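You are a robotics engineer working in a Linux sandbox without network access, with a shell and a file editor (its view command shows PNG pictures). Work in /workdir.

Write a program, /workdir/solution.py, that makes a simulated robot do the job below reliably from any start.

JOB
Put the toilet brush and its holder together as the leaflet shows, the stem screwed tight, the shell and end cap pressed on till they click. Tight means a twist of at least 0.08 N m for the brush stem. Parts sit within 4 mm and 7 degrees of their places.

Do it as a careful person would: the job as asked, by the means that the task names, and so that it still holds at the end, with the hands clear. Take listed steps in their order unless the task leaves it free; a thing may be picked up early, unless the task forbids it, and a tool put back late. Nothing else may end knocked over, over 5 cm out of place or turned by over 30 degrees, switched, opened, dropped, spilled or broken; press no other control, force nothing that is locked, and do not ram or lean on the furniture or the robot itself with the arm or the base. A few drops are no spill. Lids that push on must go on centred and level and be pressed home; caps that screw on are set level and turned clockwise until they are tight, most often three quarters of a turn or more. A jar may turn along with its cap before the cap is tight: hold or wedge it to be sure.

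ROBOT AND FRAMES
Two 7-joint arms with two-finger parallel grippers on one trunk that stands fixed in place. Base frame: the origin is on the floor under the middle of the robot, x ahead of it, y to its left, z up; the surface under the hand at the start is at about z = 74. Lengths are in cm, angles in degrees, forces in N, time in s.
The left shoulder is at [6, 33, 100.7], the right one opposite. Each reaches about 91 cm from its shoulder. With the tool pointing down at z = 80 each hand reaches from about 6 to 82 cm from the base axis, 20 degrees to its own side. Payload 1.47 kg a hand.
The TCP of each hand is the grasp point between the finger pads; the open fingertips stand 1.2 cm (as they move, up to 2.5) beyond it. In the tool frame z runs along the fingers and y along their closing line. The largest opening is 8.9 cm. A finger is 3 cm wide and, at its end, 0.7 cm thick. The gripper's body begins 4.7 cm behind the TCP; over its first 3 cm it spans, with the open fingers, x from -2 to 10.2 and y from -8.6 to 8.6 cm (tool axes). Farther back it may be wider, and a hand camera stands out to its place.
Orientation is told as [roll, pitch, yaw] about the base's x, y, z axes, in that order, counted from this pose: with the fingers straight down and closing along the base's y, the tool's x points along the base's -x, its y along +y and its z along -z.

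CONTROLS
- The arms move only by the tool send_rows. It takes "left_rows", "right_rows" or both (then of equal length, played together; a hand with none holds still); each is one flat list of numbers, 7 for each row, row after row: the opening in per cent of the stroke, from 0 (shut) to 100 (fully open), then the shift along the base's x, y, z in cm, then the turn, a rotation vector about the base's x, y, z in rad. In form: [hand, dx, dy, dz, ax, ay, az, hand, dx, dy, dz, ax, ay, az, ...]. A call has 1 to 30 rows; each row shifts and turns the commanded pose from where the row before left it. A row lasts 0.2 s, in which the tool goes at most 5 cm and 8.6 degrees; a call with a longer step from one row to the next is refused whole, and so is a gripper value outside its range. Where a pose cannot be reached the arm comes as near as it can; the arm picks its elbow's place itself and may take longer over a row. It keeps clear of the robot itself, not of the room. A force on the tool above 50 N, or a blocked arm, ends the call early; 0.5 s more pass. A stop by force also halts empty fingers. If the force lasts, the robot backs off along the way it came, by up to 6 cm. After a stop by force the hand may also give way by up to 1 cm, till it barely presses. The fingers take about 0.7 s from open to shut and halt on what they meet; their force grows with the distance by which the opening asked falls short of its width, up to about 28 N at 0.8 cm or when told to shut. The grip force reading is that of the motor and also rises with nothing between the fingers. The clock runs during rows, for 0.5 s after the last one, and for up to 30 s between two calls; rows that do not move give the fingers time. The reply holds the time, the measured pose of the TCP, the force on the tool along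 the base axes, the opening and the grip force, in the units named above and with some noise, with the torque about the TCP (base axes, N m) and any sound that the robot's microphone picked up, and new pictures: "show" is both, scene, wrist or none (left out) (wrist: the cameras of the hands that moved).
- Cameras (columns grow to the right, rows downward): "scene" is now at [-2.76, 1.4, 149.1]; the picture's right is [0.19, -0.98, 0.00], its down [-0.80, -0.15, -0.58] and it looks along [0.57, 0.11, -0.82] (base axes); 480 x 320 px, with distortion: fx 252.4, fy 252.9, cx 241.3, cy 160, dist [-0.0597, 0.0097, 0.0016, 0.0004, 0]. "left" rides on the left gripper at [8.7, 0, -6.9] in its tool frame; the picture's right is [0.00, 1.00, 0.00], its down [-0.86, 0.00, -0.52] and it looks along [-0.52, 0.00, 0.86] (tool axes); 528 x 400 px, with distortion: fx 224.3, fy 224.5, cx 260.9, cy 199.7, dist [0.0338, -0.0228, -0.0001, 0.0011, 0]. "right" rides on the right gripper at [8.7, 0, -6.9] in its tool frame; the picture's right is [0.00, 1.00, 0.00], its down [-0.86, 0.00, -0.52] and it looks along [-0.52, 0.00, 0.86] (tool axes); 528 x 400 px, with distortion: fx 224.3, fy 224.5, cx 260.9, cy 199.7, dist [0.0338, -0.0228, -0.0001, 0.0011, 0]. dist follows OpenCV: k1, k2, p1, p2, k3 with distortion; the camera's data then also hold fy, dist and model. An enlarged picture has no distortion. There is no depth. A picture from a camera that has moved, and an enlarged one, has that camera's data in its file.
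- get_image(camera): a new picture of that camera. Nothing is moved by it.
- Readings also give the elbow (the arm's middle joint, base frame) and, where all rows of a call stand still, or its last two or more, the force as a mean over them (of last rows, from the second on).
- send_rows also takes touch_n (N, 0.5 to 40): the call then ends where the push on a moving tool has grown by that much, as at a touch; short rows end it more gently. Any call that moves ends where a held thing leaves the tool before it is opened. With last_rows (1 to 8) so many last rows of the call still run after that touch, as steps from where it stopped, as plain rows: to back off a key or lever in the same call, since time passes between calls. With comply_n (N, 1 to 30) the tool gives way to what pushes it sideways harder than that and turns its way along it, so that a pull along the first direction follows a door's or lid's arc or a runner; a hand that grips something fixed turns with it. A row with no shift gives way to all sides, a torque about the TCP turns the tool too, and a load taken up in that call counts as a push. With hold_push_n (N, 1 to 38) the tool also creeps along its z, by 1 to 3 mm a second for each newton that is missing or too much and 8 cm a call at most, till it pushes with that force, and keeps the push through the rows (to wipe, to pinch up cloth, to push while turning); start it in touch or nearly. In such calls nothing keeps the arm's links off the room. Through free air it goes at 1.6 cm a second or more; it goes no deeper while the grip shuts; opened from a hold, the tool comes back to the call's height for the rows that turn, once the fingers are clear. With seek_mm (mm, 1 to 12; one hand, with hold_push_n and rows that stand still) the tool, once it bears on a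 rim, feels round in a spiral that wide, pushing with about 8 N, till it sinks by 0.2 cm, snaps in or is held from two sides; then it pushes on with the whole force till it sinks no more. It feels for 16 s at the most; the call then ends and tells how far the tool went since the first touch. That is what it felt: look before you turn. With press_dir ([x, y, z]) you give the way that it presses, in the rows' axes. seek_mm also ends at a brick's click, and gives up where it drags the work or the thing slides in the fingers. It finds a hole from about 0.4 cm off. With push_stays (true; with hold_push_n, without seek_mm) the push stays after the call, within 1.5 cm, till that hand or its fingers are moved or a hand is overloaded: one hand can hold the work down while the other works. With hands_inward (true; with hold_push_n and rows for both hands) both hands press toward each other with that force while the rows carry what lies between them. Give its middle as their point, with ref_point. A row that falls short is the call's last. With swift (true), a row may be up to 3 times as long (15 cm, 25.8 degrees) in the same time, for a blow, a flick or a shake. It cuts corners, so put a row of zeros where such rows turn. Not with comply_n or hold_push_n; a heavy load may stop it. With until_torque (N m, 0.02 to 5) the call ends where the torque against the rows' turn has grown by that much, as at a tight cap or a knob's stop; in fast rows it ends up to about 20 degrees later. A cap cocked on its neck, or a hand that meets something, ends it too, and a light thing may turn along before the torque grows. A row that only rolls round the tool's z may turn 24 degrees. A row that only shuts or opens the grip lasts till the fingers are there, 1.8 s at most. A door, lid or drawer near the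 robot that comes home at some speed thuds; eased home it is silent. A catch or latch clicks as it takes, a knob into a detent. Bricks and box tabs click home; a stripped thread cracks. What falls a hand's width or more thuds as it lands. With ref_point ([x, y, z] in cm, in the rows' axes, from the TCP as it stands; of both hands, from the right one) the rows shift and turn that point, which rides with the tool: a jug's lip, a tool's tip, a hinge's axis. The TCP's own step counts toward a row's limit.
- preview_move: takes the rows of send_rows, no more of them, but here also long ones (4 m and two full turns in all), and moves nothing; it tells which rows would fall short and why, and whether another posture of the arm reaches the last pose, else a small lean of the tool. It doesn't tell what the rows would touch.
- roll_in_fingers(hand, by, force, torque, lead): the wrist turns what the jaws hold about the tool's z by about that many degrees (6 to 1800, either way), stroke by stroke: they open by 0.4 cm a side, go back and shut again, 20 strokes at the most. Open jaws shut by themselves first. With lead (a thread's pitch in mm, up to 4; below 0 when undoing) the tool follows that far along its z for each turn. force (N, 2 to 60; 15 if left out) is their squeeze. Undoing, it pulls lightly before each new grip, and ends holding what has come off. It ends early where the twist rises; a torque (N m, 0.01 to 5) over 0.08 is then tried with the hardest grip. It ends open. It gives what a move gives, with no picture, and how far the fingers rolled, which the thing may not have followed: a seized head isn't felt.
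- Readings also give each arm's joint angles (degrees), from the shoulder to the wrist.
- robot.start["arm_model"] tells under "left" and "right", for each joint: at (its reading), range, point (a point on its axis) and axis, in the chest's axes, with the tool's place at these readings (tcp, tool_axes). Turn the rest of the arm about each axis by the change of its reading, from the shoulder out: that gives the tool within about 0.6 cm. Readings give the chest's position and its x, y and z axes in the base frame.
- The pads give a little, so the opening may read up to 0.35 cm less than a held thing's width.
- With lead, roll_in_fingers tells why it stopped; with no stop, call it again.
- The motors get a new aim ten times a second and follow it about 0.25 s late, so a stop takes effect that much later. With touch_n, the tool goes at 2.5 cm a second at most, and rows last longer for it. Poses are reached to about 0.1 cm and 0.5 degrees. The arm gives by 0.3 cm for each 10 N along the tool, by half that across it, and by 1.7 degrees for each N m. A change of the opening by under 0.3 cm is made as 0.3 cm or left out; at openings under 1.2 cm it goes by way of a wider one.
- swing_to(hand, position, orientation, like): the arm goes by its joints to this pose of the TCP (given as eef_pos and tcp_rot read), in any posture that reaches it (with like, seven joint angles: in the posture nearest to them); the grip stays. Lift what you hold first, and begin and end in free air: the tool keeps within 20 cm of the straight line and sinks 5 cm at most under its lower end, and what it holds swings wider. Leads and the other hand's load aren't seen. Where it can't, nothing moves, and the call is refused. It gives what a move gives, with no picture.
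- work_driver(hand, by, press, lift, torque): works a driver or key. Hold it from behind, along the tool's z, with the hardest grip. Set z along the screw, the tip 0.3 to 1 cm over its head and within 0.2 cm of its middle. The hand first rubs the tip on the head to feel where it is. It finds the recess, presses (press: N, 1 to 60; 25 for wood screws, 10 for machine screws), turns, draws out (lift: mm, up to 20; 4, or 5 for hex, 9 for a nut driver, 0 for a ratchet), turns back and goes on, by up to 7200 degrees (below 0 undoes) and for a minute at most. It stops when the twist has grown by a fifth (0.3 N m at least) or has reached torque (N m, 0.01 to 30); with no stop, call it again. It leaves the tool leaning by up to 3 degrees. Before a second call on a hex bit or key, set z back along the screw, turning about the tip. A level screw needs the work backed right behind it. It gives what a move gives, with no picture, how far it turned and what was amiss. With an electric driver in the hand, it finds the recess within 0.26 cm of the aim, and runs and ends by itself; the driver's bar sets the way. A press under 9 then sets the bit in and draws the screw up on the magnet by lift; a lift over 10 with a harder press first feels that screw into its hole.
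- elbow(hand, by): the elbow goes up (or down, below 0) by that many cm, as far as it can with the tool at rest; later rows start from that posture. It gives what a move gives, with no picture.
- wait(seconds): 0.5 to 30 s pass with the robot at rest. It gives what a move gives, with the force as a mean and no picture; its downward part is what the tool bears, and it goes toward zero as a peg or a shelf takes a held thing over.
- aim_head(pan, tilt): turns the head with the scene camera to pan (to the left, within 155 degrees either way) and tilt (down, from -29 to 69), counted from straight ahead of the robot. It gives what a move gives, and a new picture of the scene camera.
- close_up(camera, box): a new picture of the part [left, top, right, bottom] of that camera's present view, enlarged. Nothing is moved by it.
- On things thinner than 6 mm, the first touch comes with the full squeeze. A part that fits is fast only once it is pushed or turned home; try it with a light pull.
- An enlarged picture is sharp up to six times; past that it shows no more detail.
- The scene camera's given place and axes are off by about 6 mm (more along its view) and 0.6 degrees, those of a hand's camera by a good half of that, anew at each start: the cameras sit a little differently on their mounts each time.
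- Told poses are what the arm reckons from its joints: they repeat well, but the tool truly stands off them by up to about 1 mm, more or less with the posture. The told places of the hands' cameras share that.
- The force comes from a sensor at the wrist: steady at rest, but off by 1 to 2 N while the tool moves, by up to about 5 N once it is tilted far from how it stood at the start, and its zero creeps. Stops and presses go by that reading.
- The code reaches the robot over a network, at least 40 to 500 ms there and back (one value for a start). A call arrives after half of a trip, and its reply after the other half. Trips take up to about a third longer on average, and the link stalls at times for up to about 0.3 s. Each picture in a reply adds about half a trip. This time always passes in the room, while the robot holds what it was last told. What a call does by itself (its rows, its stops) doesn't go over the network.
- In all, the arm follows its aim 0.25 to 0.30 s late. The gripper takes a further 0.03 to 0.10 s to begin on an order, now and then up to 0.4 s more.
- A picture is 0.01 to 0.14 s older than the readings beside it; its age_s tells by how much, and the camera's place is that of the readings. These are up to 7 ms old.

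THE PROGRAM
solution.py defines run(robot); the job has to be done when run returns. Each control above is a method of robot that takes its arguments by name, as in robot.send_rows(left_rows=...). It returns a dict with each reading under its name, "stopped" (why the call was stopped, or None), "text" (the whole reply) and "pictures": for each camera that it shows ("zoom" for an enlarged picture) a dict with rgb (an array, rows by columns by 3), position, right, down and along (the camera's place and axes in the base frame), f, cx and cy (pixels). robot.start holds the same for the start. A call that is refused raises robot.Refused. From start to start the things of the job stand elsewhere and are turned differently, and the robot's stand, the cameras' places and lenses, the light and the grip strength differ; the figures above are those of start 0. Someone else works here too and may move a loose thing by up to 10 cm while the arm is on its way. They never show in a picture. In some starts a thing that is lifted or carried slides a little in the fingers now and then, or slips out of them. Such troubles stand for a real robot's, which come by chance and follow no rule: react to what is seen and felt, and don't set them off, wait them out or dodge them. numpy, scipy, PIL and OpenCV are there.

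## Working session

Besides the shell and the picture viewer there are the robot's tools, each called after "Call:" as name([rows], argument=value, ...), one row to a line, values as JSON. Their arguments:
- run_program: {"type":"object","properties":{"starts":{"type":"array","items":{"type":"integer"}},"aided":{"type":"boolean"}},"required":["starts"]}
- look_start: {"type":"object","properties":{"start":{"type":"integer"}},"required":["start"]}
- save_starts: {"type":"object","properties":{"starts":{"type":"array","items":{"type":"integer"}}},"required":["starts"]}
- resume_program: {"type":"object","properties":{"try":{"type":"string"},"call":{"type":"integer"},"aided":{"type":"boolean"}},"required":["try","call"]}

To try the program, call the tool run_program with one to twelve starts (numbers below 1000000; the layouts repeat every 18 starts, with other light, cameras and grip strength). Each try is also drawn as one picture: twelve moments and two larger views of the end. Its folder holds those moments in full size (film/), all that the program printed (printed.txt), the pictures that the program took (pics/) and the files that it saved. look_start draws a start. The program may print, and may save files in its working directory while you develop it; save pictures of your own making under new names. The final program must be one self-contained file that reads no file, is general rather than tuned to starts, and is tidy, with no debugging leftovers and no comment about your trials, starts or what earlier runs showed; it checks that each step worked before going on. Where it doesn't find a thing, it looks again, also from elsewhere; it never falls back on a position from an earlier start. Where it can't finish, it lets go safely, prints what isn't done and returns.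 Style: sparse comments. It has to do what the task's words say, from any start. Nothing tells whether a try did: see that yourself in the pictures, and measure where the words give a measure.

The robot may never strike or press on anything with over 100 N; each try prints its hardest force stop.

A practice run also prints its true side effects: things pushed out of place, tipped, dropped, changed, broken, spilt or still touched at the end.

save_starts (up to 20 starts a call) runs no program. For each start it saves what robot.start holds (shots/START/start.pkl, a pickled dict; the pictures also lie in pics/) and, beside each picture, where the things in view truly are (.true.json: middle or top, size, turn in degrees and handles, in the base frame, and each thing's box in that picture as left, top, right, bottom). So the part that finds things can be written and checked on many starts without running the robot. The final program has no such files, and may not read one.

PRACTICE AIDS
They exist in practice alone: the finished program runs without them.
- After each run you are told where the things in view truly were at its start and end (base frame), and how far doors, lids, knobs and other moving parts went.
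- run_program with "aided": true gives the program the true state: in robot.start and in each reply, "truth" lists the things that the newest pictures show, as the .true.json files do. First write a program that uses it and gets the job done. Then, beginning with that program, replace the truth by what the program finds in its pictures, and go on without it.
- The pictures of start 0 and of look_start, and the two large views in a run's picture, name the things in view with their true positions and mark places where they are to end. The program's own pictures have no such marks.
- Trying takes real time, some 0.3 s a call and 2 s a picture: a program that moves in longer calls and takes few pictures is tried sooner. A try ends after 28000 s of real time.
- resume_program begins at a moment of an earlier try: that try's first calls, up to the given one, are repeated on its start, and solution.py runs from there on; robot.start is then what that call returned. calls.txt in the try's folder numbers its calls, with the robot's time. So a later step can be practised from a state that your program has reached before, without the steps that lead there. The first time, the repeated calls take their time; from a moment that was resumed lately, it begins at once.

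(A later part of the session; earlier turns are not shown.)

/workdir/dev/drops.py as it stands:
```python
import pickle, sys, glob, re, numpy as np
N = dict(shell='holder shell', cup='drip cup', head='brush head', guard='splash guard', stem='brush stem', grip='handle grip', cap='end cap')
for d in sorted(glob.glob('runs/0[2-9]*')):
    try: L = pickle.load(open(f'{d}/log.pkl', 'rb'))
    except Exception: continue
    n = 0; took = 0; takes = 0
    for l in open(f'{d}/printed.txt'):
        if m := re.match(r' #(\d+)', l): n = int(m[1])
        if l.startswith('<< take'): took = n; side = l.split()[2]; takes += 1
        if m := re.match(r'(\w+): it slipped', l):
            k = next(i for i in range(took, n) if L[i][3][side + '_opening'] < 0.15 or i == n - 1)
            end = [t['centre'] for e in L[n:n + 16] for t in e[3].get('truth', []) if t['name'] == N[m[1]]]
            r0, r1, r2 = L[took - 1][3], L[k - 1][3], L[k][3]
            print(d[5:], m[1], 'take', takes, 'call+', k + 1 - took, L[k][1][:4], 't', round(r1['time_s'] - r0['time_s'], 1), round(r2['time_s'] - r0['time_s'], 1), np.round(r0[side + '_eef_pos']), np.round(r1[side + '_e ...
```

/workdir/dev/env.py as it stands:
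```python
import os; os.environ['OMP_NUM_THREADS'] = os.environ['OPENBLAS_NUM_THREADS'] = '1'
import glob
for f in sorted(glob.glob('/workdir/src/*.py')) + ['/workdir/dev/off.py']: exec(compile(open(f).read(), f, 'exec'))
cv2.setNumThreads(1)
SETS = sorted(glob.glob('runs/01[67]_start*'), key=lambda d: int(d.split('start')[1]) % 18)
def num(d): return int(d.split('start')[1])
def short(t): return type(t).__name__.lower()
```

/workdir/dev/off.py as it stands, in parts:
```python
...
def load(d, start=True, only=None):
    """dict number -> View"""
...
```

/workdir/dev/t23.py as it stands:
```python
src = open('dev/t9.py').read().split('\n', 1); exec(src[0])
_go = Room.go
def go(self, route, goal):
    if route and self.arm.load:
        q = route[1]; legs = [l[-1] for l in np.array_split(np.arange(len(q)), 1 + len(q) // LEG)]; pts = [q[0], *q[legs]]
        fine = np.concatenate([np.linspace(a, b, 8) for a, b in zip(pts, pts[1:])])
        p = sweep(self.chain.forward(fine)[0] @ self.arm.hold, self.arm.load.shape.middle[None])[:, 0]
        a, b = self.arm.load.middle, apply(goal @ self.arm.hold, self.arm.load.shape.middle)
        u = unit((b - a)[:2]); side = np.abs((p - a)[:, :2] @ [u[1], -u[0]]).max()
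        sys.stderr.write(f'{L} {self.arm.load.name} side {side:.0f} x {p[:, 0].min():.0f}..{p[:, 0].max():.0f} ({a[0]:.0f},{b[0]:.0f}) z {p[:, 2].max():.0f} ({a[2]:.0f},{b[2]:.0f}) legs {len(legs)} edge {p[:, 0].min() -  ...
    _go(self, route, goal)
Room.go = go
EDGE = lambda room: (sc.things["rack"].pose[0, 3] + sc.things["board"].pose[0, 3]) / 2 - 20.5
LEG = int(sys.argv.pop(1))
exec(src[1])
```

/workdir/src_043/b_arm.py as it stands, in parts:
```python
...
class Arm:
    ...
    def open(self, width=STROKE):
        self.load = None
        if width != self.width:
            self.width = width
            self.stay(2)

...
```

Call:
run_program(starts=[1026,1027,1028,1029,1030,1031,1032,1033,1034], aided=true)

```text
start 1026: the program ran to its end; ended at 659 s after 468 calls; force stops 0; side effects: none; picture: runs/046_start1026/film.png
truly, at the start (base frame, cm): holder foot middle [49.0, 13.1, 74.9], turned -173.0 degrees; drip cup middle [44.3, 42.8, 79.6], turned -140.0 degrees; brush head middle [39.4, 2.3, 80.9], turned 11.0 degrees; splash guard middle [36.9, 26.4, 75.2], turned -109.0 degrees; handle grip middle [53.3, 3.2, 78.2], turned 65.0 degrees; holder shell middle [49.8, 28.6, 76.9], turned 97.0 degrees; brush stem middle [55.3, -20.9, 83.0], turned -92.0 degrees; end cap middle [60.0, 0.6, 75.0], turned -93.0 degrees; brush parts board middle [45.4, -15.1, 75.6], turned -92.0 degrees; cistern block box middle [61.0, -33.5, 78.1], turned -86.0 degrees; holder parts board middle [47.2, 46.2, 74.5], turned -94.0 degrees; cistern block box middle [70.0, -33.0, 78.1], turned -96.0 degrees; brush leaflet middle [78.2, 14.3, 87.3], turned -92.0 degrees
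truly, at the end (base frame, cm): holder foot middle [48.9, 13.1, 74.9], turned -174.0 degrees; drip cup middle [48.9, 13.1, 81.7], turned -175.0 degrees; brush head middle [49.0, 13.1, 84.2], turned 5.0 degrees; splash guard middle [48.9, 13.1, 87.0], turned -175.0 degrees; handle grip middle [49.0, 13.1, 101.3], turned 42.0 degrees; holder shell middle [48.9, 13.1, 80.1], turned -174.0 degrees; brush stem middle [49.0, 13.1, 98.3], turned -91.0 degrees; end cap middle [49.0, 13.1, 106.6], turned -139.0 degrees; cistern block box middle [61.0, -33.5, 78.1], turned -86.0 degrees; brush parts board middle [45.4, -15.2, 75.6], turned -92.0 degrees; holder parts board middle [47.2, 46.2, 74.5], turned -94.0 degrees; yellow display tray left front ear middle [56.1, -48.9, 74.1], turned to 0.0 degrees (shut 90.0, open 0.0); bleach ticket middle [53.6, 77.2, 77.1], turned -90.0 degrees
truly, parts that move: yellow display tray left front ear turns from 90 (shut) to 0 (open) degrees: 0 at the start, 0 to 0 on the way, 0 at the end; yellow display tray left inner wall turns from 90 (shut) to 0 (open) degrees: 0 at the start, 0 to 0 on the way, 0 at the end; yellow display tray left wall top turns from 90 (shut) to 0 (open) degrees: 0 at the start, 0 to 0 on the way, 0 at the end; yellow display tray left outer wall turns from 90 (shut) to 0 (open) degrees: 0 at the start, 0 to 0 on the way, 0 at the end; yellow display tray left back ear turns from 90 (shut) to 0 (open) degrees: 0 at the start, 0 to 0 on the way, 0 at the end

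start 1027: the program ran to its end; ended at 784 s after 452 calls; force stops 0; side effects: none; picture: runs/046_start1027/film.png
truly, at the start (base frame, cm): holder foot middle [48.2, 15.6, 74.9], turned -48.0 degrees; drip cup middle [46.3, 47.2, 79.6], turned -93.0 degrees; brush head middle [31.3, 7.9, 80.9], turned -104.0 degrees; splash guard middle [53.7, 34.0, 75.7], turned 112.0 degrees; handle grip middle [64.7, -10.3, 75.1], turned -97.0 degrees; holder shell middle [40.4, 33.4, 77.3], turned -26.0 degrees; brush stem middle [54.0, -17.0, 83.0], turned -99.0 degrees; end cap middle [39.2, -25.7, 75.0], turned -21.0 degrees; brush leaflet middle [74.6, 20.3, 87.3], turned -87.0 degrees; holder parts board middle [46.3, 47.2, 74.5], turned -93.0 degrees; brush parts board middle [45.0, -9.9, 75.6], turned -99.0 degrees; cistern block box middle [61.0, -33.5, 78.1], turned -86.0 degrees
truly, at the end (base frame, cm): holder foot middle [48.1, 15.6, 74.9], turned -47.0 degrees; drip cup middle [48.0, 15.7, 81.7], turned 130.0 degrees; brush head middle [48.1, 15.6, 84.2], turned -51.0 degrees; splash guard middle [48.1, 15.7, 87.0], turned 130.0 degrees; handle grip middle [48.1, 15.6, 101.3], turned 132.0 degrees; holder shell middle [48.1, 15.6, 80.1], turned -48.0 degrees; brush stem middle [48.1, 15.6, 98.3], turned 58.0 degrees; end cap middle [48.1, 15.6, 106.6], turned 13.0 degrees; cistern block box middle [61.0, -33.5, 78.1], turned -86.0 degrees; holder parts board middle [46.3, 47.2, 74.5], turned -93.0 degrees; yellow display tray left front ear middle [56.1, -48.9, 74.1], turned to 0.0 degrees (shut 90.0, open 0.0); bleach ticket middle [53.6, 77.2, 77.1], turned -90.0 degrees
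truly, parts that move: yellow display tray left front ear turns from 90 (shut) to 0 (open) degrees: 0 at the start, 0 to 0 on the way, 0 at the end; yellow display tray left inner wall turns from 90 (shut) to 0 (open) degrees: 0 at the start, 0 to 0 on the way, 0 at the end; yellow display tray left wall top turns from 90 (shut) to 0 (open) degrees: 0 at the start, 0 to 0 on the way, 0 at the end; yellow display tray left outer wall turns from 90 (shut) to 0 (open) degrees: 0 at the start, 0 to 0 on the way, 0 at the end; yellow display tray left back ear turns from 90 (shut) to 0 (open) degrees: 0 at the start, 0 to 0 on the way, 0 at the end; yellow display tray front wall turns from 90 (shut) to 0 (open) degrees: 0 at the start, 0 to 0 on the way, 0 at the end

start 1028: the program ran to its end; ended at 653 s after 416 calls; force stops 0; side effects: none; picture: runs/046_start1028/film.png
truly, at the start (base frame, cm): holder foot middle [54.2, 15.6, 74.9], turned -145.0 degrees; drip cup middle [47.3, 46.9, 79.6], turned -84.0 degrees; brush head middle [35.0, 7.3, 80.9], turned -76.0 degrees; splash guard middle [53.0, 33.8, 75.6], turned -105.0 degrees; handle grip middle [43.3, 4.4, 78.2], turned 44.0 degrees; holder shell middle [64.7, 50.9, 77.4], turned -129.0 degrees; brush stem middle [55.2, -24.1, 83.0], turned -96.0 degrees; end cap middle [52.6, 4.2, 75.0], turned -129.0 degrees; brush parts board middle [45.8, -17.6, 75.6], turned -96.0 degrees; holder parts board middle [47.3, 46.9, 74.5], turned -84.0 degrees; brush leaflet middle [75.1, 18.9, 87.3], turned -91.0 degrees; cistern block box middle [61.0, -33.5, 78.1], turned -86.0 degrees; cistern block box middle [70.0, -33.0, 78.1], turned -96.0 degrees
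truly, at the end (base frame, cm): holder foot middle [54.4, 15.6, 74.9], turned -145.0 degrees; drip cup middle [54.4, 15.6, 81.7], turned -147.0 degrees; brush head middle [54.5, 15.6, 84.2], turned -146.0 degrees; splash guard middle [54.5, 15.7, 87.0], turned -147.0 degrees; handle grip middle [54.5, 15.7, 101.3], turned 134.0 degrees; holder shell middle [54.4, 15.6, 80.1], turned -145.0 degrees; brush stem middle [54.5, 15.6, 98.3], turned 26.0 degrees; end cap middle [54.5, 15.7, 106.6], turned -61.0 degrees; cistern block box middle [61.0, -33.5, 78.1], turned -86.0 degrees; brush parts board middle [45.8, -17.6, 75.6], turned -96.0 degrees; holder parts board middle [47.3, 46.9, 74.5], turned -84.0 degrees; yellow display tray left front ear middle [56.1, -48.9, 74.1], turned to 0.0 degrees (shut 90.0, open 0.0); bleach ticket middle [53.6, 77.2, 77.1], turned -90.0 degrees
truly, parts that move: yellow display tray left front ear turns from 90 (shut) to 0 (open) degrees: 0 at the start, 0 to 0 on the way, 0 at the end; yellow display tray left inner wall turns from 90 (shut) to 0 (open) degrees: 0 at the start, 0 to 0 on the way, 0 at the end; yellow display tray left wall top turns from 90 (shut) to 0 (open) degrees: 0 at the start, 0 to 0 on the way, 0 at the end; yellow display tray left outer wall turns from 90 (shut) to 0 (open) degrees: 0 at the start, 0 to 0 on the way, 0 at the end; yellow display tray front wall turns from 90 (shut) to 0 (open) degrees: 0 at the start, 0 to 0 on the way, 0 at the end; yellow display tray left back ear turns from 90 (shut) to 0 (open) degrees: 0 at the start, 0 to 0 on the way, 0 at the end

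start 1029: the program ran to its end; ended at 963 s after 553 calls; force stops 0; side effects: none; picture: runs/046_start1029/film.png
truly, at the start (base frame, cm): holder foot middle [48.2, 9.6, 74.9], turned 131.0 degrees; drip cup middle [41.9, 39.8, 79.6], turned -84.0 degrees; brush head middle [40.2, -2.7, 80.9], turned -35.0 degrees; splash guard middle [32.2, 22.7, 75.2], turned -3.0 degrees; handle grip middle [28.8, 7.1, 78.2], turned -98.0 degrees; holder shell middle [22.9, 36.6, 77.2], turned -88.0 degrees; brush stem middle [48.9, -27.1, 83.0], turned -87.0 degrees; end cap middle [30.7, -31.4, 75.8], turned -159.0 degrees; brush parts board middle [38.6, -22.1, 75.6], turned -87.0 degrees; brush leaflet middle [71.2, 8.9, 87.3], turned -94.0 degrees; cistern block box middle [56.0, -38.5, 78.1], turned -86.0 degrees; holder parts board middle [41.9, 39.8, 74.5], turned -84.0 degrees; cistern block box middle [65.0, -38.0, 78.1], turned -96.0 degrees
truly, at the end (base frame, cm): holder foot middle [48.2, 9.7, 74.9], turned 131.0 degrees; drip cup middle [48.3, 9.7, 81.7], turned 130.0 degrees; brush head middle [48.4, 9.6, 84.2], turned -50.0 degrees; splash guard middle [48.3, 9.6, 87.0], turned -50.0 degrees; handle grip middle [48.3, 9.6, 101.3], turned -99.0 degrees; holder shell middle [48.2, 9.7, 80.1], turned 131.0 degrees; brush stem middle [48.4, 9.6, 98.3], turned -67.0 degrees; end cap middle [48.4, 9.6, 106.6], turned -117.0 degrees; cistern block box middle [56.0, -38.5, 78.1], turned -86.0 degrees; brush parts board middle [38.6, -22.1, 75.6], turned -87.0 degrees; bleach ticket middle [48.6, 72.2, 77.1], turned -90.0 degrees; toilet cleaner ticket middle [53.4, 72.2, 77.1], turned -90.0 degrees; small toilet cleaner bottle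 middle [61.5, 65.1, 82.9], turned 78.0 degrees; cistern block box middle [65.0, -38.0, 78.1], turned -96.0 degrees; yellow display tray left front ear middle [51.1, -53.9, 74.1], turned to 0.0 degrees (shut 90.0, open 0.0); small floor cleaner bottle middle [61.6, 74.0, 82.9], turned -100.0 degrees
truly, parts that move: yellow display tray left inner wall turns from 90 (shut) to 0 (open) degrees: 0 at the start, 0 to 0 on the way, 0 at the end; yellow display tray left front ear turns from 90 (shut) to 0 (open) degrees: 0 at the start, 0 to 0 on the way, 0 at the end; yellow display tray left wall top turns from 90 (shut) to 0 (open) degrees: 0 at the start, 0 to 0 on the way, 0 at the end; yellow display tray left outer wall turns from 90 (shut) to 0 (open) degrees: 0 at the start, 0 to 0 on the way, 0 at the end; yellow display tray left back ear turns from 90 (shut) to 0 (open) degrees: 0 at the start, 0 to 0 on the way, 0 at the end; yellow display tray front wall turns from 90 (shut) to 0 (open) degrees: 0 at the start, 0 to 0 on the way, 0 at the end

start 1030: the program ran to its end; ended at 1539 s after 854 calls; force stops 0; side effects: none; picture: runs/046_start1030/film.png
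truly, at the start (base frame, cm): holder foot middle [55.6, 22.2, 74.9], turned -150.0 degrees; drip cup middle [47.6, 46.9, 79.6], turned 74.0 degrees; brush head middle [63.5, 4.4, 80.9], turned 140.0 degrees; splash guard middle [37.4, 14.5, 75.2], turned 131.0 degrees; handle grip middle [53.4, -19.9, 79.0], turned -84.0 degrees; holder shell middle [73.1, 55.4, 76.9], turned -99.0 degrees; brush stem middle [57.6, -16.7, 83.0], turned -86.0 degrees; end cap middle [54.7, 32.5, 75.0], turned -55.0 degrees; brush parts board middle [47.2, -11.9, 75.6], turned -86.0 degrees; holder parts board middle [46.0, 51.1, 74.5], turned -76.0 degrees; cistern block box middle [61.0, -28.5, 78.1], turned -86.0 degrees; brush leaflet middle [77.8, 21.0, 87.3], turned -91.0 degrees
truly, at the end (base frame, cm): holder foot middle [55.6, 22.2, 74.9], turned -150.0 degrees; drip cup middle [47.6, 46.9, 79.6], turned 74.0 degrees; brush head middle [63.5, 4.4, 80.9], turned 140.0 degrees; splash guard middle [37.4, 14.5, 75.2], turned 131.0 degrees; handle grip middle [53.4, -19.9, 79.0], turned -84.0 degrees; holder shell middle [94.7, 84.3, 76.9], turned -8.0 degrees; brush stem middle [57.6, -16.7, 83.0], turned -86.0 degrees; end cap middle [54.7, 32.5, 75.0], turned -55.0 degrees; cistern block box middle [61.0, -28.5, 78.1], turned -86.0 degrees; holder parts board middle [46.0, 51.1, 74.5], turned -76.0 degrees; yellow display tray left front ear middle [56.1, -43.9, 74.1], turned to 0.0 degrees (shut 90.0, open 0.0); brush parts board middle [47.2, -11.9, 75.6], turned -86.0 degrees
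truly, parts that move: yellow display tray left front ear turns from 90 (shut) to 0 (open) degrees: 0 at the start, 0 to 0 on the way, 0 at the end; yellow display tray left inner wall turns from 90 (shut) to 0 (open) degrees: 0 at the start, 0 to 0 on the way, 0 at the end; yellow display tray left wall top turns from 90 (shut) to 0 (open) degrees: 0 at the start, 0 to 0 on the way, 0 at the end; yellow display tray left outer wall turns from 90 (shut) to 0 (open) degrees: 0 at the start, 0 to 0 on the way, 0 at the end

start 1031: the program ran to its end; ended at 683 s after 434 calls; force stops 0; side effects: none; picture: runs/046_start1031/film.png
truly, at the start (base frame, cm): holder foot middle [56.8, 25.1, 74.9], turned 66.0 degrees; drip cup middle [58.0, 60.5, 79.6], turned -104.0 degrees; brush head middle [62.8, -10.3, 81.7], turned 39.0 degrees; splash guard middle [69.9, 49.9, 76.0], turned -98.0 degrees; handle grip middle [65.8, 9.3, 78.2], turned 122.0 degrees; holder shell middle [45.8, 45.9, 77.2], turned 93.0 degrees; brush stem middle [68.1, -10.1, 83.0], turned -90.0 degrees; end cap middle [69.5, -5.9, 75.8], turned -32.0 degrees; brush parts board middle [58.1, -4.5, 75.6], turned -90.0 degrees; cistern block box middle [71.0, -23.5, 78.1], turned -86.0 degrees
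truly, at the end (base frame, cm): holder foot middle [56.7, 25.1, 74.9], turned 67.0 degrees; drip cup middle [56.7, 25.1, 81.7], turned -115.0 degrees; brush head middle [56.7, 25.0, 84.2], turned 67.0 degrees; splash guard middle [56.7, 25.0, 87.0], turned -115.0 degrees; handle grip middle [56.7, 25.0, 101.3], turned 98.0 degrees; holder shell middle [56.7, 25.1, 80.1], turned -113.0 degrees; brush stem middle [56.7, 25.0, 98.3], turned 69.0 degrees; end cap middle [56.7, 25.0, 106.6], turned 125.0 degrees
truly, parts that move: yellow display tray left front ear turns from 90 (shut) to 0 (open) degrees: 0 at the start, 0 to 0 on the way, 0 at the end; yellow display tray left inner wall turns from 90 (shut) to 0 (open) degrees: 0 at the start, 0 to 0 on the way, 0 at the end; yellow display tray left wall top turns from 90 (shut) to 0 (open) degrees: 0 at the start, 0 to 0 on the way, 0 at the end; yellow display tray left outer wall turns from 90 (shut) to 0 (open) degrees: 0 at the start, 0 to 0 on the way, 0 at the end; yellow display tray left back ear turns from 90 (shut) to 0 (open) degrees: 0 at the start, 0 to 0 on the way, 0 at the end; yellow display tray front wall turns from 90 (shut) to 0 (open) degrees: 0 at the start, 0 to 0 on the way, 0 at the end

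start 1032: the program ran to its end; ended at 786 s after 510 calls; force stops 0; side effects: none; picture: runs/046_start1032/film.png
truly, at the start (base frame, cm): holder foot middle [59.7, 25.2, 74.9], turned -95.0 degrees; drip cup middle [50.3, 52.6, 79.6], turned -95.0 degrees; brush head middle [42.7, 21.3, 80.9], turned 37.0 degrees; splash guard middle [39.2, 33.4, 75.2], turned 115.0 degrees; handle grip middle [59.1, -5.0, 79.0], turned 33.0 degrees; holder shell middle [54.0, 40.6, 77.5], turned 171.0 degrees; brush stem middle [61.6, -15.2, 83.0], turned -91.0 degrees; end cap middle [49.7, 4.4, 75.0], turned -34.0 degrees; brush parts board middle [51.7, -9.5, 75.6], turned -91.0 degrees; holder parts board middle [50.3, 52.6, 74.5], turned -95.0 degrees; cistern block box middle [66.0, -28.5, 78.1], turned -86.0 degrees; brush leaflet middle [82.0, 20.6, 87.3], turned -82.0 degrees; cistern block box middle [75.0, -28.0, 78.1], turned -96.0 degrees
truly, at the end (base frame, cm): holder foot middle [59.6, 25.4, 74.9], turned -92.0 degrees; drip cup middle [59.6, 25.5, 81.7], turned 86.0 degrees; brush head middle [59.6, 25.4, 84.2], turned 87.0 degrees; splash guard middle [59.6, 25.4, 87.0], turned -94.0 degrees; handle grip middle [59.6, 25.4, 101.3], turned 10.0 degrees; holder shell middle [59.6, 25.4, 80.1], turned 88.0 degrees; brush stem middle [59.6, 25.4, 98.3], turned -126.0 degrees; end cap middle [59.6, 25.4, 106.6], turned 103.0 degrees; holder parts board middle [50.3, 52.6, 74.5], turned -95.0 degrees; cistern block box middle [66.0, -28.5, 78.1], turned -86.0 degrees; yellow display tray left front ear middle [61.1, -43.9, 74.1], turned to 0.0 degrees (shut 90.0, open 0.0)
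truly, parts that move: yellow display tray left front ear turns from 90 (shut) to 0 (open) degrees: 0 at the start, 0 to 0 on the way, 0 at the end; yellow display tray left inner wall turns from 90 (shut) to 0 (open) degrees: 0 at the start, 0 to 0 on the way, 0 at the end; yellow display tray left wall top turns from 90 (shut) to 0 (open) degrees: 0 at the start, 0 to 0 on the way, 0 at the end; yellow display tray left outer wall turns from 90 (shut) to 0 (open) degrees: 0 at the start, 0 to 0 on the way, 0 at the end; yellow display tray front wall turns from 90 (shut) to 0 (open) degrees: 0 at the start, 0 to 0 on the way, 0 at the end; yellow display tray left back ear turns from 90 (shut) to 0 (open) degrees: 0 at the start, 0 to 0 on the way, 0 at the end

start 1033: the program ran to its end; ended at 815 s after 614 calls; force stops 0; side effects: none; picture: runs/046_start1033/film.png
truly, at the start (base frame, cm): holder foot middle [51.0, 17.6, 74.9], turned -15.0 degrees; drip cup middle [48.8, 47.6, 79.6], turned -43.0 degrees; brush head middle [40.3, -20.2, 81.7], turned -22.0 degrees; splash guard middle [35.8, 42.1, 75.7], turned -62.0 degrees; handle grip middle [40.0, 17.2, 78.2], turned 123.0 degrees; holder shell middle [59.1, 34.8, 77.3], turned -33.0 degrees; brush stem middle [61.6, -17.6, 83.0], turned -88.0 degrees; end cap middle [61.3, 9.0, 75.0], turned 167.0 degrees; brush parts board middle [51.4, -12.4, 75.6], turned -88.0 degrees; cistern block box middle [66.0, -28.5, 78.1], turned -86.0 degrees; cistern block box middle [75.0, -28.0, 78.1], turned -96.0 degrees; yellow display tray left front ear middle [61.1, -43.9, 74.1], turned to 0.0 degrees (shut 90.0, open 0.0); yellow display tray left inner wall middle [70.5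, -38.0, 74.1], turned to 0.0 degrees (shut 90.0, open 0.0)
truly, at the end (base frame, cm): holder foot middle [52.1, 17.1, 74.9], turned -3.0 degrees; drip cup middle [52.1, 17.2, 81.7], turned -4.0 degrees; brush head middle [52.2, 17.1, 84.2], turned -3.0 degrees; splash guard middle [52.2, 17.2, 87.0], turned -4.0 degrees; handle grip middle [52.2, 17.1, 101.3], turned -102.0 degrees; holder shell middle [52.1, 17.1, 80.1], turned -3.0 degrees; brush stem middle [52.2, 17.1, 98.3], turned 32.0 degrees; end cap middle [52.2, 17.1, 106.6], turned 144.0 degrees; holder parts board middle [52.1, 49.1, 74.5], turned -91.0 degrees; cistern block box middle [66.0, -28.5, 78.1], turned -86.0 degrees; yellow display tray left front ear middle [61.1, -43.9, 74.1], turned to 0.0 degrees (shut 90.0, open 0.0)
truly, parts that move: yellow display tray left front ear turns from 90 (shut) to 0 (open) degrees: 0 at the start, 0 to 0 on the way, 0 at the end; yellow display tray left inner wall turns from 90 (shut) to 0 (open) degrees: 0 at the start, 0 to 0 on the way, 0 at the end; yellow display tray left wall top turns from 90 (shut) to 0 (open) degrees: 0 at the start, 0 to 0 on the way, 0 at the end; yellow display tray left outer wall turns from 90 (shut) to 0 (open) degrees: 0 at the start, 0 to 0 on the way, 0 at the end; yellow display tray front wall turns from 90 (shut) to 0 (open) degrees: 0 at the start, 0 to 0 on the way, 0 at the end; yellow display tray left back ear turns from 90 (shut) to 0 (open) degrees: 0 at the start, 0 to 0 on the way, 0 at the end

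start 1034: the program ran to its end; ended at 727 s after 529 calls; force stops 0; side effects: none; picture: runs/046_start1034/film.png
truly, at the start (base frame, cm): holder foot middle [48.1, 22.9, 74.9], turned -126.0 degrees; drip cup middle [38.7, 54.2, 79.6], turned 91.0 degrees; brush head middle [36.1, -6.7, 81.7], turned -120.0 degrees; splash guard middle [45.4, 39.2, 75.7], turned 126.0 degrees; handle grip middle [26.9, 0.6, 79.0], turned -29.0 degrees; holder shell middle [66.9, 56.6, 76.9], turned 127.0 degrees; brush stem middle [49.4, -6.0, 83.0], turned -99.0 degrees; end cap middle [62.5, -1.0, 75.0], turned -47.0 degrees; cistern block box middle [56.0, -23.5, 78.1], turned -86.0 degrees; brush parts board middle [40.4, 1.0, 75.6], turned -99.0 degrees; cistern block box middle [65.0, -23.0, 78.1], turned -96.0 degrees; brush leaflet middle [68.6, 25.8, 87.3], turned -90.0 degrees; holder parts board middle [41.5, 51.6, 74.5], turned -87.0 degrees; yellow display tray left inner wall middle [60.5, -33.1, 74.1], turned to 0.0 degrees (shut 90.0, open 0.0); yellow display tray left front ear middle [51.1, -38.9, 74.1], turned to 0.0 degrees (shut 90.0, open 0.0); yellow display tray left wall top middle [60.5, -36.0, 74.1], turned to 0.0 degrees (shut 90.0, open 0.0)
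truly, at the end (base frame, cm): holder foot middle [48.1, 23.3, 74.9], turned -123.0 degrees; drip cup middle [48.1, 23.2, 81.7], turned 56.0 degrees; brush head middle [48.1, 23.3, 84.2], turned -125.0 degrees; splash guard middle [48.1, 23.3, 87.0], turned 55.0 degrees; handle grip middle [48.1, 23.3, 101.3], turned 61.0 degrees; holder shell middle [48.1, 23.3, 80.1], turned 58.0 degrees; brush stem middle [48.1, 23.3, 98.3], turned -70.0 degrees; end cap middle [48.1, 23.3, 106.6], turned 66.0 degrees; yellow display tray left front ear middle [51.1, -38.9, 74.1], turned to 0.0 degrees (shut 90.0, open 0.0); cistern block box middle [56.0, -23.5, 78.1], turned -86.0 degrees; holder parts board middle [41.5, 51.6, 74.5], turned -87.0 degrees; yellow display tray front wall middle [50.9, -53.0, 74.1], turned to 0.0 degrees (shut 90.0, open 0.0); yellow display tray left wall top middle [60.5, -36.0, 74.1], turned to 0.0 degrees (shut 90.0, open 0.0); yellow display tray left inner wall middle [60.5, -33.1, 74.1], turned to 0.0 degrees (shut 90.0, open 0.0); yellow display tray left outer wall middle [60.5, -39.0, 74.1], turned to 0.0 degrees (shut 90.0, open 0.0); cistern block box middle [65.0, -23.0, 78.1], turned -96.0 degrees
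truly, parts that move: yellow display tray left inner wall turns from 90 (shut) to 0 (open) degrees: 0 at the start, 0 to 0 on the way, 0 at the end; yellow display tray left front ear turns from 90 (shut) to 0 (open) degrees: 0 at the start, 0 to 0 on the way, 0 at the end; yellow display tray left wall top turns from 90 (shut) to 0 (open) degrees: 0 at the start, 0 to 0 on the way, 0 at the end; yellow display tray left outer wall turns from 90 (shut) to 0 (open) degrees: 0 at the start, 0 to 0 on the way, 0 at the end; yellow display tray left back ear turns from 90 (shut) to 0 (open) degrees: 0 at the start, 0 to 0 on the way, 0 at the end; yellow display tray front wall turns from 90 (shut) to 0 (open) degrees: 0 at the start, 0 to 0 on the way, 0 at the end
```

```bash
cd /workdir; cat src/*.py > solution.py; for d in runs/046_*; do echo "$d: $(grep -E '^[a-z]+: |^Stopped|^Not done|^The brush|Traceback' $d/printed.txt | uniq -c | tr -s ' ' | tr '\n' ';' | cut -c1-330)"; done; python3 dev/odd.py 046 2>&1 | cut -c1-200 | head -30
```

```text
runs/046_start1026:  1 stem: it is not tight yet; 1 The brush and its holder are put together.;
runs/046_start1027:  2 grip: it is not as it was; 1 The brush and its holder are put together.;
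runs/046_start1028:  1 The brush and its holder are put together.;
runs/046_start1029:  1 shell: it slipped out of the fingers; 1 shell: it is not where it was seen; 1 cap: it did not click; 1 The brush and its holder are put together.;
runs/046_start1030:  1 shell: it slipped out of the fingers; 1 shell: it is nowhere to be seen; 1 shell: it is not where it was seen; 2 shell: no hand can get at it; 1 shell: it is nowhere to be seen; 1 shell: no hand can get at it; 1 shell: it is nowhere to be seen; 2 shell: no hand can get at it; 2 shell: it is nowhere to be seen; 1 Stopped: the 
runs/046_start1031:  1 The brush and its holder are put together.;
runs/046_start1032:  1 The brush and its holder are put together.;
runs/046_start1033:  12 guard: no hand can turn it; 1 stem: the guard could not be put in its place; 1 The brush and its holder are put together.;
runs/046_start1034:  1 cup: it is not where it was seen; 1 cap: it slipped out of the fingers; 1 The brush and its holder are put together.;
046_start1026 270 screw: stem moved lash guard [0.1 0.  0.7] 40
046_start1027 424 press:d cap moved andle grip [0.1 0.6 0. ] -1 | 424 press:d cap moved brush stem [0.2 0.6 0. ] -2 | 425 press:d cap moved andle grip [-0.2 -0.7  0. ] 0 | 425 press:d cap moved brush 
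046_start1028 387 press:d cap moved andle grip [-0.1  0.8  0. ] 0 | 388 press:d cap moved andle grip [-0.1 -0.6  0. ] 0
046_start1029 69 thud | 69 hand_over:shell moved lash guard [-0.2  2.3  0. ] -5
046_start1030 73 thud
046_start1031 405 press:d cap moved andle grip [-0.3  0.8  0. ] 0 | 405 press:d cap moved brush stem [0.  0.7 0. ] 0 | 406 press:d cap moved andle grip [ 0.  -0.8  0. ] 0 | 406 press:d cap moved brush
046_start1032 293 screw: stem moved lash guard [-0.2  0.2  0.7] 110
046_start1033 280 screw: stem moved older foot [ 1.1 -0.5  0. ] 12 | 280 screw: stem moved drip cup [ 1.  -0.6  0. ] 11 | 280 screw: stem moved brush head [ 0.7 -0.6  0. ] 12 | 280 screw: stem moved l
046_start1034 312 screw: stem moved lash guard [-0.2  0.3  0.7] 24
```

```bash
cd /workdir && grep -v ' pic ' runs/046_start1030/printed.txt | sed -n '/>> attempt shell/,$p' | cut -c1-215 | head -36
```

```text
>> attempt shell
  V11 measure lrs foot [55.61 22.36 74.89] l0 e1.17/1.20 err[ 0.   0.2 -0. ]
  V12 measure lrs cup [47.62 47.11 79.66] l0 e1.08/1.11 err[0.  0.2 0.1] ; guard [37.45 14.59 75.17] l0 e0.95/0.97 err[ 0.   0.1 -0. ] ; grip [ 53.56 -19.99  78.98] l0 e1.08/1.11 err[ 0.2 -0.1 -0. ] ; cap [54.84 32.
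  V13 measure lrs shell [73.07 55.64 77.03] l90 e1.11/1.14 err[-0.   0.2  0.1]
  flip shell [-0.99  0.16 -0.  ] 0.146
>> take shell 
 #58 t101 send2 L  [33.96, 60.05, 113.1] [0.3, -24.0, -68.1] F [-1.0, 0.3, -0.1] op 3.55 
 #59 t103 swin L  [36.54, 78.26, 105.42] [-1.1, 11.5, -95.8] F [0.1, 0.3, 0.6] op 3.55 
 #60 t105 swin L  [47.13, 86.92, 102.43] [-30.2, 27.6, -153.2] F [0.6, 0.0, 0.8] op 3.55 
 #61 t108 swin L  [61.46, 78.81, 95.37] [-51.5, 11.3, 142.2] F [0.1, 0.3, 0.6] op 3.55 
 #62 t109 swin L  [64.0, 57.09, 84.37] [-49.9, -0.4, 80.7] F [-1.0, 0.4, -0.1] op 3.55 
 #63 t112 send2 L  [64.1, 57.09, 84.5] [-49.8, -0.3, 80.7] F [-0.6, 0.5, 0.0] op 3.55 
  V14 measure lrs shell [72.95 55.51 76.99] l90 e1.10/1.13 err[-0.2  0.1  0.1]
  flip shell [-0.99  0.16 -0.  ] 0.239
 #67 t114 send2 L  [63.85, 56.97, 84.32] [-50.5, 0.0, 80.7] F [-0.7, 0.6, 0.0] op 3.55 
 #68 t119 send18 L {'touch_n': 6} [68.48, 56.27, 80.52] [-50.5, 0.0, 80.7] F [-0.8, 0.4, 0.2] op 3.55 
 #69 t122 send12 L  [73.57, 55.32, 85.89] [-49.8, -0.3, 80.8] F [-0.9, 0.5, -0.3] op 3.55 
 #70 t124 send2 L  [73.57, 55.32, 85.86] [-49.8, -0.3, 80.8] F [-0.6, 0.4, -0.1] op 0.35 
<< take left c0.5 seatsTrue [ 0.    2.75 10.5 ] [ 0.  0. -1.]
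 #71 t126 send7 L  [73.51, 55.35, 89.9] [-49.8, -0.3, 80.8] F [-0.8, 0.3, -1.3] op 0.35 
 #72 t130 swin L  [79.7, 52.77, 112.72] [-71.9, 13.2, 101.6] F [-0.9, 0.5, -0.8] op 0.35 
 #73 t132 send9 L  [77.74, 50.09, 125.31] [-74.8, 39.7, 118.8] F [-1.0, 0.7, 0.4] op 0.0 heard: thud | stopped in row 8 (left hand): the held thing left the tool; the commanded pose is now the measured one
 #74 t134 send2 L  [77.73, 50.08, 125.26] [-75.0, 39.6, 118.7] F [-0.7, 0.5, 0.9] op 1.21 
 #75 t137 send6 L  [77.77, 49.97, 129.32] [-75.0, 39.6, 118.7] F [-0.9, 0.6, 0.7] op 1.21 
shell: it slipped out of the fingers
>> attempt shell
 #76 t139 swin L  [61.9, 70.91, 121.9] [-17.3, 48.4, -151.1] F [0.5, 0.2, 0.8] op 1.21 
 #77 t141 swin L  [45.6, 72.03, 114.15] [6.7, 17.7, -100.0] F [0.2, 0.2, 0.3] op 1.21 
 #78 t143 swin L  [34.0, 60.03, 113.08] [0.0, -23.6, -68.1] F [-0.8, 0.4, -0.3] op 1.21 
 #79 t145 send2 L  [33.87, 60.19, 113.1] [0.0, -23.6, -68.2] F [-0.8, 0.3, -0.3] op 1.21 
 #80 t147 send2 L  [33.86, 60.19, 113.1] [0.0, -23.6, -67.8] F [-0.8, 0.3, -0.3] op 8.89 
  V15 measure lrs foot [55.59 22.35 74.95] l0 e1.18/1.21 err[-0.   0.1  0.1]
  V16 measure lrs cup [47.61 47.1  79.69] l0 e1.09/1.12 err[0.  0.2 0.1] ; guard [37.44 14.59 75.21] l0 e0.94/0.97 err[0.  0.1 0. ] ; grip [ 53.53 -19.98  79.02] l0 e1.08/1.11 err[ 0.1 -0.1  0. ] ; cap [54.81 32.71 
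  V17 search lrslrslrs shell [26.63 -5.85 78.05] l85 e0.31/0.31 err[-68.1 -90.2   1.2]
  V18 measure lrs shell [26.63 -5.85 78.05] l85 e0.42/0.43 err[-68.1 -90.2   1.2]
  V19 measure lrs shell [26.63 -5.85 78.05] l95 e0.41/0.42 err[-68.1 -90.2   1.2]
```

```bash
cd /workdir && grep -v ' pic ' runs/046_start1033/printed.txt | sed -n '/#276 /,$p' | cut -c1-215 | head -14; echo ...; grep -v ' pic ' runs/046_start1033/printed.txt | sed -n '/stem: the guard could/,$p' | grep -E 'V[0-9]|>>|roll' | cut -c1-180 | head -22;  python3 - <<'E'
import pickle
L = pickle.load(open('runs/046_start1033/log.pkl','rb'))
for n in (279, 280, 300):
    e = L[n-1]
    print(n, [(t['name'].split()[1], t['centre'], t['yaw'], t['tilt']) for t in e[3]['truth'] if t['name'] in ('splash guard','drip cup','brush head','brush stem')])
E
```

```text
 #276 t429 roll L {'by': 480, 'lead': 1, 'torque': 0.11} [50.99, 18.06, 106.27] [-0.8, -0.1, 30.9] F [0.2, -0.2, 0.2] op 1.87 fingers rolled: 480.0 | strokes: 4
  V43 measure lrs foot [50.98 17.82 74.93] l0 e0.99/1.11 err[-0.   0.2  0. ] ; head [51.02 17.81 84.27] l0 e0.98/1.12 err[-0.2  0.1  0.1]
 #280 t467 roll L {'by': 480, 'lead': 1, 'torque': 0.11} [50.88, 18.27, 106.22] [-1.0, 0.6, 90.6] F [0.3, -0.1, 0.5] op 1.87 fingers rolled: 480.0 | strokes: 4
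  V44 measure lrs foot [50.98 17.82 74.93] l0 e0.22/0.25 err[-1.1  0.7  0. ] ; head [50.98 17.82 84.18] l0 e0.03/0.06 err[-0.8  0.5 -0. ]
 #284 t469 send2 L  [50.88, 18.27, 106.22] [-1.0, 0.6, 90.6] F [0.3, 0.0, 0.5] op 3.17 
 #285 t472 send7 L  [50.78, 18.28, 111.25] [-0.8, 0.8, 90.6] F [0.0, 0.1, 0.6] op 3.17 
 #286 t474 swin L  [50.02, 35.97, 111.4] [8.1, -0.5, 160.8] F [-0.1, 0.0, 0.7] op 3.17 
 #287 t475 swin L  [44.08, 49.35, 112.02] [11.1, -11.0, -137.9] F [0.0, 0.2, 0.3] op 3.17 
 #288 t477 swin L  [33.85, 60.04, 113.21] [-0.2, -23.8, -68.0] F [-0.4, 0.2, 0.4] op 3.17 
 #289 t478 send2 L  [33.87, 59.91, 113.09] [0.4, -23.9, -68.2] F [-0.1, 0.2, 0.4] op 3.17 
 #290 t480 send2 L  [33.87, 59.9, 113.09] [0.4, -23.9, -68.2] F [-0.3, 0.4, 0.4] op 8.88 
  V45 measure lrs foot [51.73 17.41 74.95] l1 e0.72/0.75 err[-0.4  0.3  0.1] ; head [51.61 17.44 84.19] l0 e0.19/0.23 err[-0.4  0.3 -0. ]
  V46 search lrslrslrs shell [52.14 17.5  80.37] l2 e0.73/0.77 err[0.  0.4 0.3]
  V47 measure lrs foot [52.03 17.24 75.15] l1 e0.94/1.03 err[-0.1  0.1  0.2] ; head [51.94 17.21 84.37] l1 e0.58/0.71 err[-0.1  0.1  0.2]
...
>> attempt stem
  V85 measure lrs foot [52.06 17.26 74.91] l0 e1.01/1.05 err[-0.   0.2  0. ] ; head [51.98 17.25 84.09] l0 e0.48/0.68 err[-0.   0.1 -0.1]
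  V86 measure lrs grip [39.95 17.33 78.3 ] l0 e1.14/1.17 err[-0.   0.1  0.1] ; cap [61.38  9.2  75.  ] l0 e1.04/1.07 err[ 0.1  0.2 -0. ]
  V87 measure lrs stem [51.92 17.71 98.33] l1 e0.81/0.83 err[-0.1  0.5  0. ]
>> take stem 
  V88 measure lrs stem [52.09 17.3  98.32] l0 e1.13/1.16 err[0.1 0.1 0. ]
>> screw left stem
 #436 t583 roll L {'by': 480, 'lead': 1, 'torque': 0.11} [52.07, 17.41, 106.22] [-0.3, -0.1, 36.5] F [-0.2, 0.0, 0.0] op 1.87 fingers rolled: 91.0 | strokes: 3 | stopped: the twist
  V89 measure lrs foot [52.05 17.26 74.91] l0 e1.01/1.05 err[-0.   0.2  0. ] ; head [52.06 17.26 84.12] l0 e0.60/0.86 err[-0.   0.1 -0.1]
>> attempt guard
  V90 measure lrs foot [52.06 17.25 74.91] l0 e1.02/1.06 err[-0.   0.1  0. ] ; head [52.07 17.24 84.14] l1 e0.60/0.90 err[-0.   0.  -0.1]
  V91 measure lrs grip [39.95 17.33 78.29] l0 e1.14/1.17 err[-0.1  0.1  0.1] ; cap [61.37  9.19 75.  ] l0 e1.03/1.06 err[ 0.1  0.2 -0. ]
  V92 measure lrs guard [51.91 17.42 87.72] l1 e1.01/1.04 err[0.  0.2 0. ]
>> take guard 
  V93 measure lrs guard [51.84 17.37 87.68] l0 e0.91/1.02 err[-0.1  0.2 -0. ]
  V94 measure lrs guard [51.83 17.43 87.66] l1 e0.87/0.98 err[-0.1  0.1 -0. ] ; head [52.02 17.27 84.08] l1 e0.47/0.74 err[ 0.   0.1 -0.1]
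  V95 measure lrs guard [52.18 17.33 87.01] l0 e1.02/1.05 err[-0.   0.1  0. ] ; head [52.11 17.31 84.11] l1 e1.08/1.40 err[ 0.   0.1 -0.1]
  V96 measure lrs stem [52.09 17.32 98.28] l0 e1.12/1.15 err[-0.   0.1 -0. ] ; head [52.13 17.29 84.12] l1 e0.92/1.14 err[ 0.   0.1 -0.1]
>> attempt grip
  V97 measure lrs foot [52.06 17.25 74.9 ] l0 e1.02/1.06 err[-0.   0.2  0. ] ; stem [52.14 17.31 98.23] l1 e1.01/1.18 err[ 0.   0.1 -0.1]
  V98 measure lrs cap [61.36  9.18 74.99] l0 e1.04/1.07 err[ 0.1  0.2 -0. ]
  V99 measure lrs grip [39.96 17.32 78.27] l0 e1.15/1.18 err[-0.   0.1  0.1]
279 [('cup', [51.1, 17.7, 81.7], -16.0, 0), ('head', [51.2, 17.7, 84.2], -18.0, 0), ('guard', [51.1, 17.7, 87.0], 164.0, 0), ('stem', [51.1, 17.7, 98.4], -101.0, 0)]
280 [('cup', [52.0, 17.1, 81.7], -4.0, 0), ('head', [51.8, 17.2, 84.2], -3.0, 2), ('guard', [51.6, 17.4, 87.7], -74.0, 0), ('stem', [51.4, 17.5, 98.4], 133.0, 2)]
300 [('cup', [52.0, 17.1, 81.7], -4.0, 0), ('head', [52.0, 17.1, 84.2], -3.0, 0), ('guard', [51.9, 17.3, 87.7], -75.0, 0), ('stem', [52.0, 17.2, 98.3], 133.0, 0)]
```

```bash
cd /workdir && cat dev/bulge.sh; sed -n 1,200p dev/t9.py | cut -c1-220 | head -70; python3 dev/drops.py 2>&1 | tail -32 | cut -c1-170
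```

```text
(python dev/t23.py $1 0 1 2 3 4 5 6 7 2> /tmp/a.txt >/tmp/a1.txt & python dev/t23.py $1 8 9 10 12 13 14 15 2> /tmp/b.txt >/tmp/b1.txt; wait); cat /tmp/a.txt /tmp/b.txt | awk '$4 > 7 || ($9 > 104 && $2 ~ /shell|cup/)' ; cat /tmp/a.txt /tmp/b.txt | wc -l; grep FAIL /tmp/a1.txt /tmp/b1.txt
exec(open('dev/env.py').read()); exec(open('dev/fake.py').read()); exec(open('dev/dbg.py').read())
lays = [int(a) for a in sys.argv[1:]]
for d in SETS:
    L = num(d) % 18
    if L not in lays: continue
    job = fake_job(d); sc = job.scene
    poses, sc.clutter = pickle.load(open(f'dev/scene{L}.pkl', 'rb'))
    for n, t in sc.things.items(): t.pose = poses[n]
    sc.inspect = lambda part, arm=None: True
    sc.look = lambda *a, **k: []
    sc.review = lambda p: None
    sc.measure = lambda *a, **k: []
    def sh(part): part.pose = sc.seat(part); return True
    sc.search_holder = sh
    shut = Arm.shut_on
    def shut_on(self, part, grasp):
        job.link.solid = grasp.width; shut(self, part, grasp)
        z = (part.pose @ grasp.tool)[:3, 2]
        print(f'[{self.side[0].upper()} {type(grasp).__name__[0]} c{grasp.cost:.1f} s{int(grasp.seats)} dip{np.degrees(np.arccos(-z[2])):.0f} rel{np.degrees(np.arccos(-grasp.tool[2, 2])):.0f} z{self.tool[2, 3]:.0f}]', en
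    Arm.shut_on = shut_on
    def push(self, force, line, **o): job.link.sounds += 'snap'
    Arm.push = push
    act = Arm.act
    def act2(self, control, **kw):
        if control == 'roll_in_fingers': return 'torque asked'
        job.link.solid = self.grasp.width if self.load else job.link.solid if self.width == 0 else 0
        return act(self, control, **kw)
    Arm.act = act2
    print('layout', L)
    for name in job.ORDER:
        t0 = time.process_time(); job.link.n.clear(); part = sc.things[name]; print('  ', name, end=' ')
        try:
            job.link.sounds = ''; job.attempt(part)
        except Setback as e:
            import traceback
            print('FAIL', e, [f.name for f in traceback.extract_tb(e.__traceback__)][1:], end=' ')
            for a in job.arms: a.load = None
            part.pose = UPRIGHT; part.pose = sc.seat(part)
        part.freedom = MOUNTED; sc.mounted.append(part)
        print(f'{time.process_time() - t0:.0f}s rows', sum(n for n in job.link.n if n != 'swing'), 'swings', job.link.n.count('swing'), flush=True)
    Arm.shut_on = shut; Arm.act = act
022_start1 guard take 4 call+ 2 swin t 1.7 3.1 [54. 34. 78.] [54. 34. 82.] [54. 30. 87.] -> [[54.3, 32.5, 75.2]]
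022_start1 grip take 8 call+ 1 send t 0.0 1.5 [ 61. -10.  77.] [ 61. -10.  77.] [ 61. -10.  81.] -> [[65.4, -9.9, 75.1]]
024_start0 stem take 8 call+ 3 swin t 4.3 6.2 [ 55. -20.  84.] [ 47. -18.  92.] [ 43. -10.  93.] -> [[38.0, -4.7, 75.7]]
024_start3 shell take 1 call+ 25 swin t 42.5 45.3 [21. 37. 86.] [ 58.   8. 108.] [ 60.  21. 118.] -> [[54.5, 38.5, 79.7]]
026_start16 cup take 3 call+ 2 swin t 1.6 3.6 [52. 44. 86.] [52. 44. 89.] [54. 35. 94.] -> [[52.9, 24.0, 76.7]]
027_start17 cup take 2 call+ 3 swin t 3.9 5.4 [47. 45. 86.] [53. 29. 97.] [ 52.  14. 102.] -> [[60.6, 25.8, 76.7]]
037_start187 guard take 4 call+ 2 swin t 2.1 4.0 [35. 42. 79.] [35. 42. 83.] [45. 35. 90.] -> [[45.5, 35.2, 75.2]]
037_start196 shell take 1 call+ 2 swin t 2.0 4.9 [64. 47. 86.] [64. 47. 90.] [ 76.  50. 103.] -> [[95.6, 48.7, 76.9]]
038_start181 cup take 2 call+ 3 swin t 4.0 4.7 [46. 47. 86.] [47. 40. 93.] [47. 40. 93.] -> [[47.1, 26.0, 77.5]]
038_start184 stem take 6 call+ 10 swin t 14.8 16.6 [48.  1. 93.] [49.  4. 97.] [ 51.   9. 102.] -> [[57.4, 15.1, 75.0]]
038_start185 stem take 5 call+ 7 swin t 8.9 10.4 [67. -9. 84.] [48. -5. 89.] [44. -4. 90.] -> [[35.0, -4.8, 1.0]]
038_start187 head take 3 call+ 2 swin t 2.1 3.9 [ 40. -20.  88.] [ 40. -20.  92.] [ 43. -10.  97.] -> [[49.7, -5.4, 75.9]]
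038_start196 shell take 1 call+ 1 send t 0.0 1.3 [64. 47. 86.] [64. 47. 86.] [64. 47. 89.] -> [[62.5, 48.4, 77.3]]
038_start196 shell take 2 call+ 1 send t 0.0 1.3 [64. 48. 86.] [64. 48. 86.] [64. 48. 89.] -> [[61.8, 49.4, 77.3]]
043_start1021 cup take 3 call+ 14 send t 15.4 21.1 [39. 52. 86.] [49. 23. 98.] [49. 23. 89.] -> [[49.5, 22.6, 81.7]]
046_start1029 shell take 1 call+ 3 swin t 4.6 6.6 [21. 36. 86.] [26. 30. 93.] [31. 23. 96.] -> []
046_start1030 shell take 1 call+ 3 send t 5.7 8.5 [74. 55. 86.] [ 80.  53. 113.] [ 78.  50. 125.] -> [[94.7, 84.3, 76.9]]
046_start1034 cap take 9 call+ 1 send t 0.0 1.5 [62. -1. 77.] [62. -1. 77.] [62. -1. 80.] -> [[62.0, -1.3, 75.0]]
```

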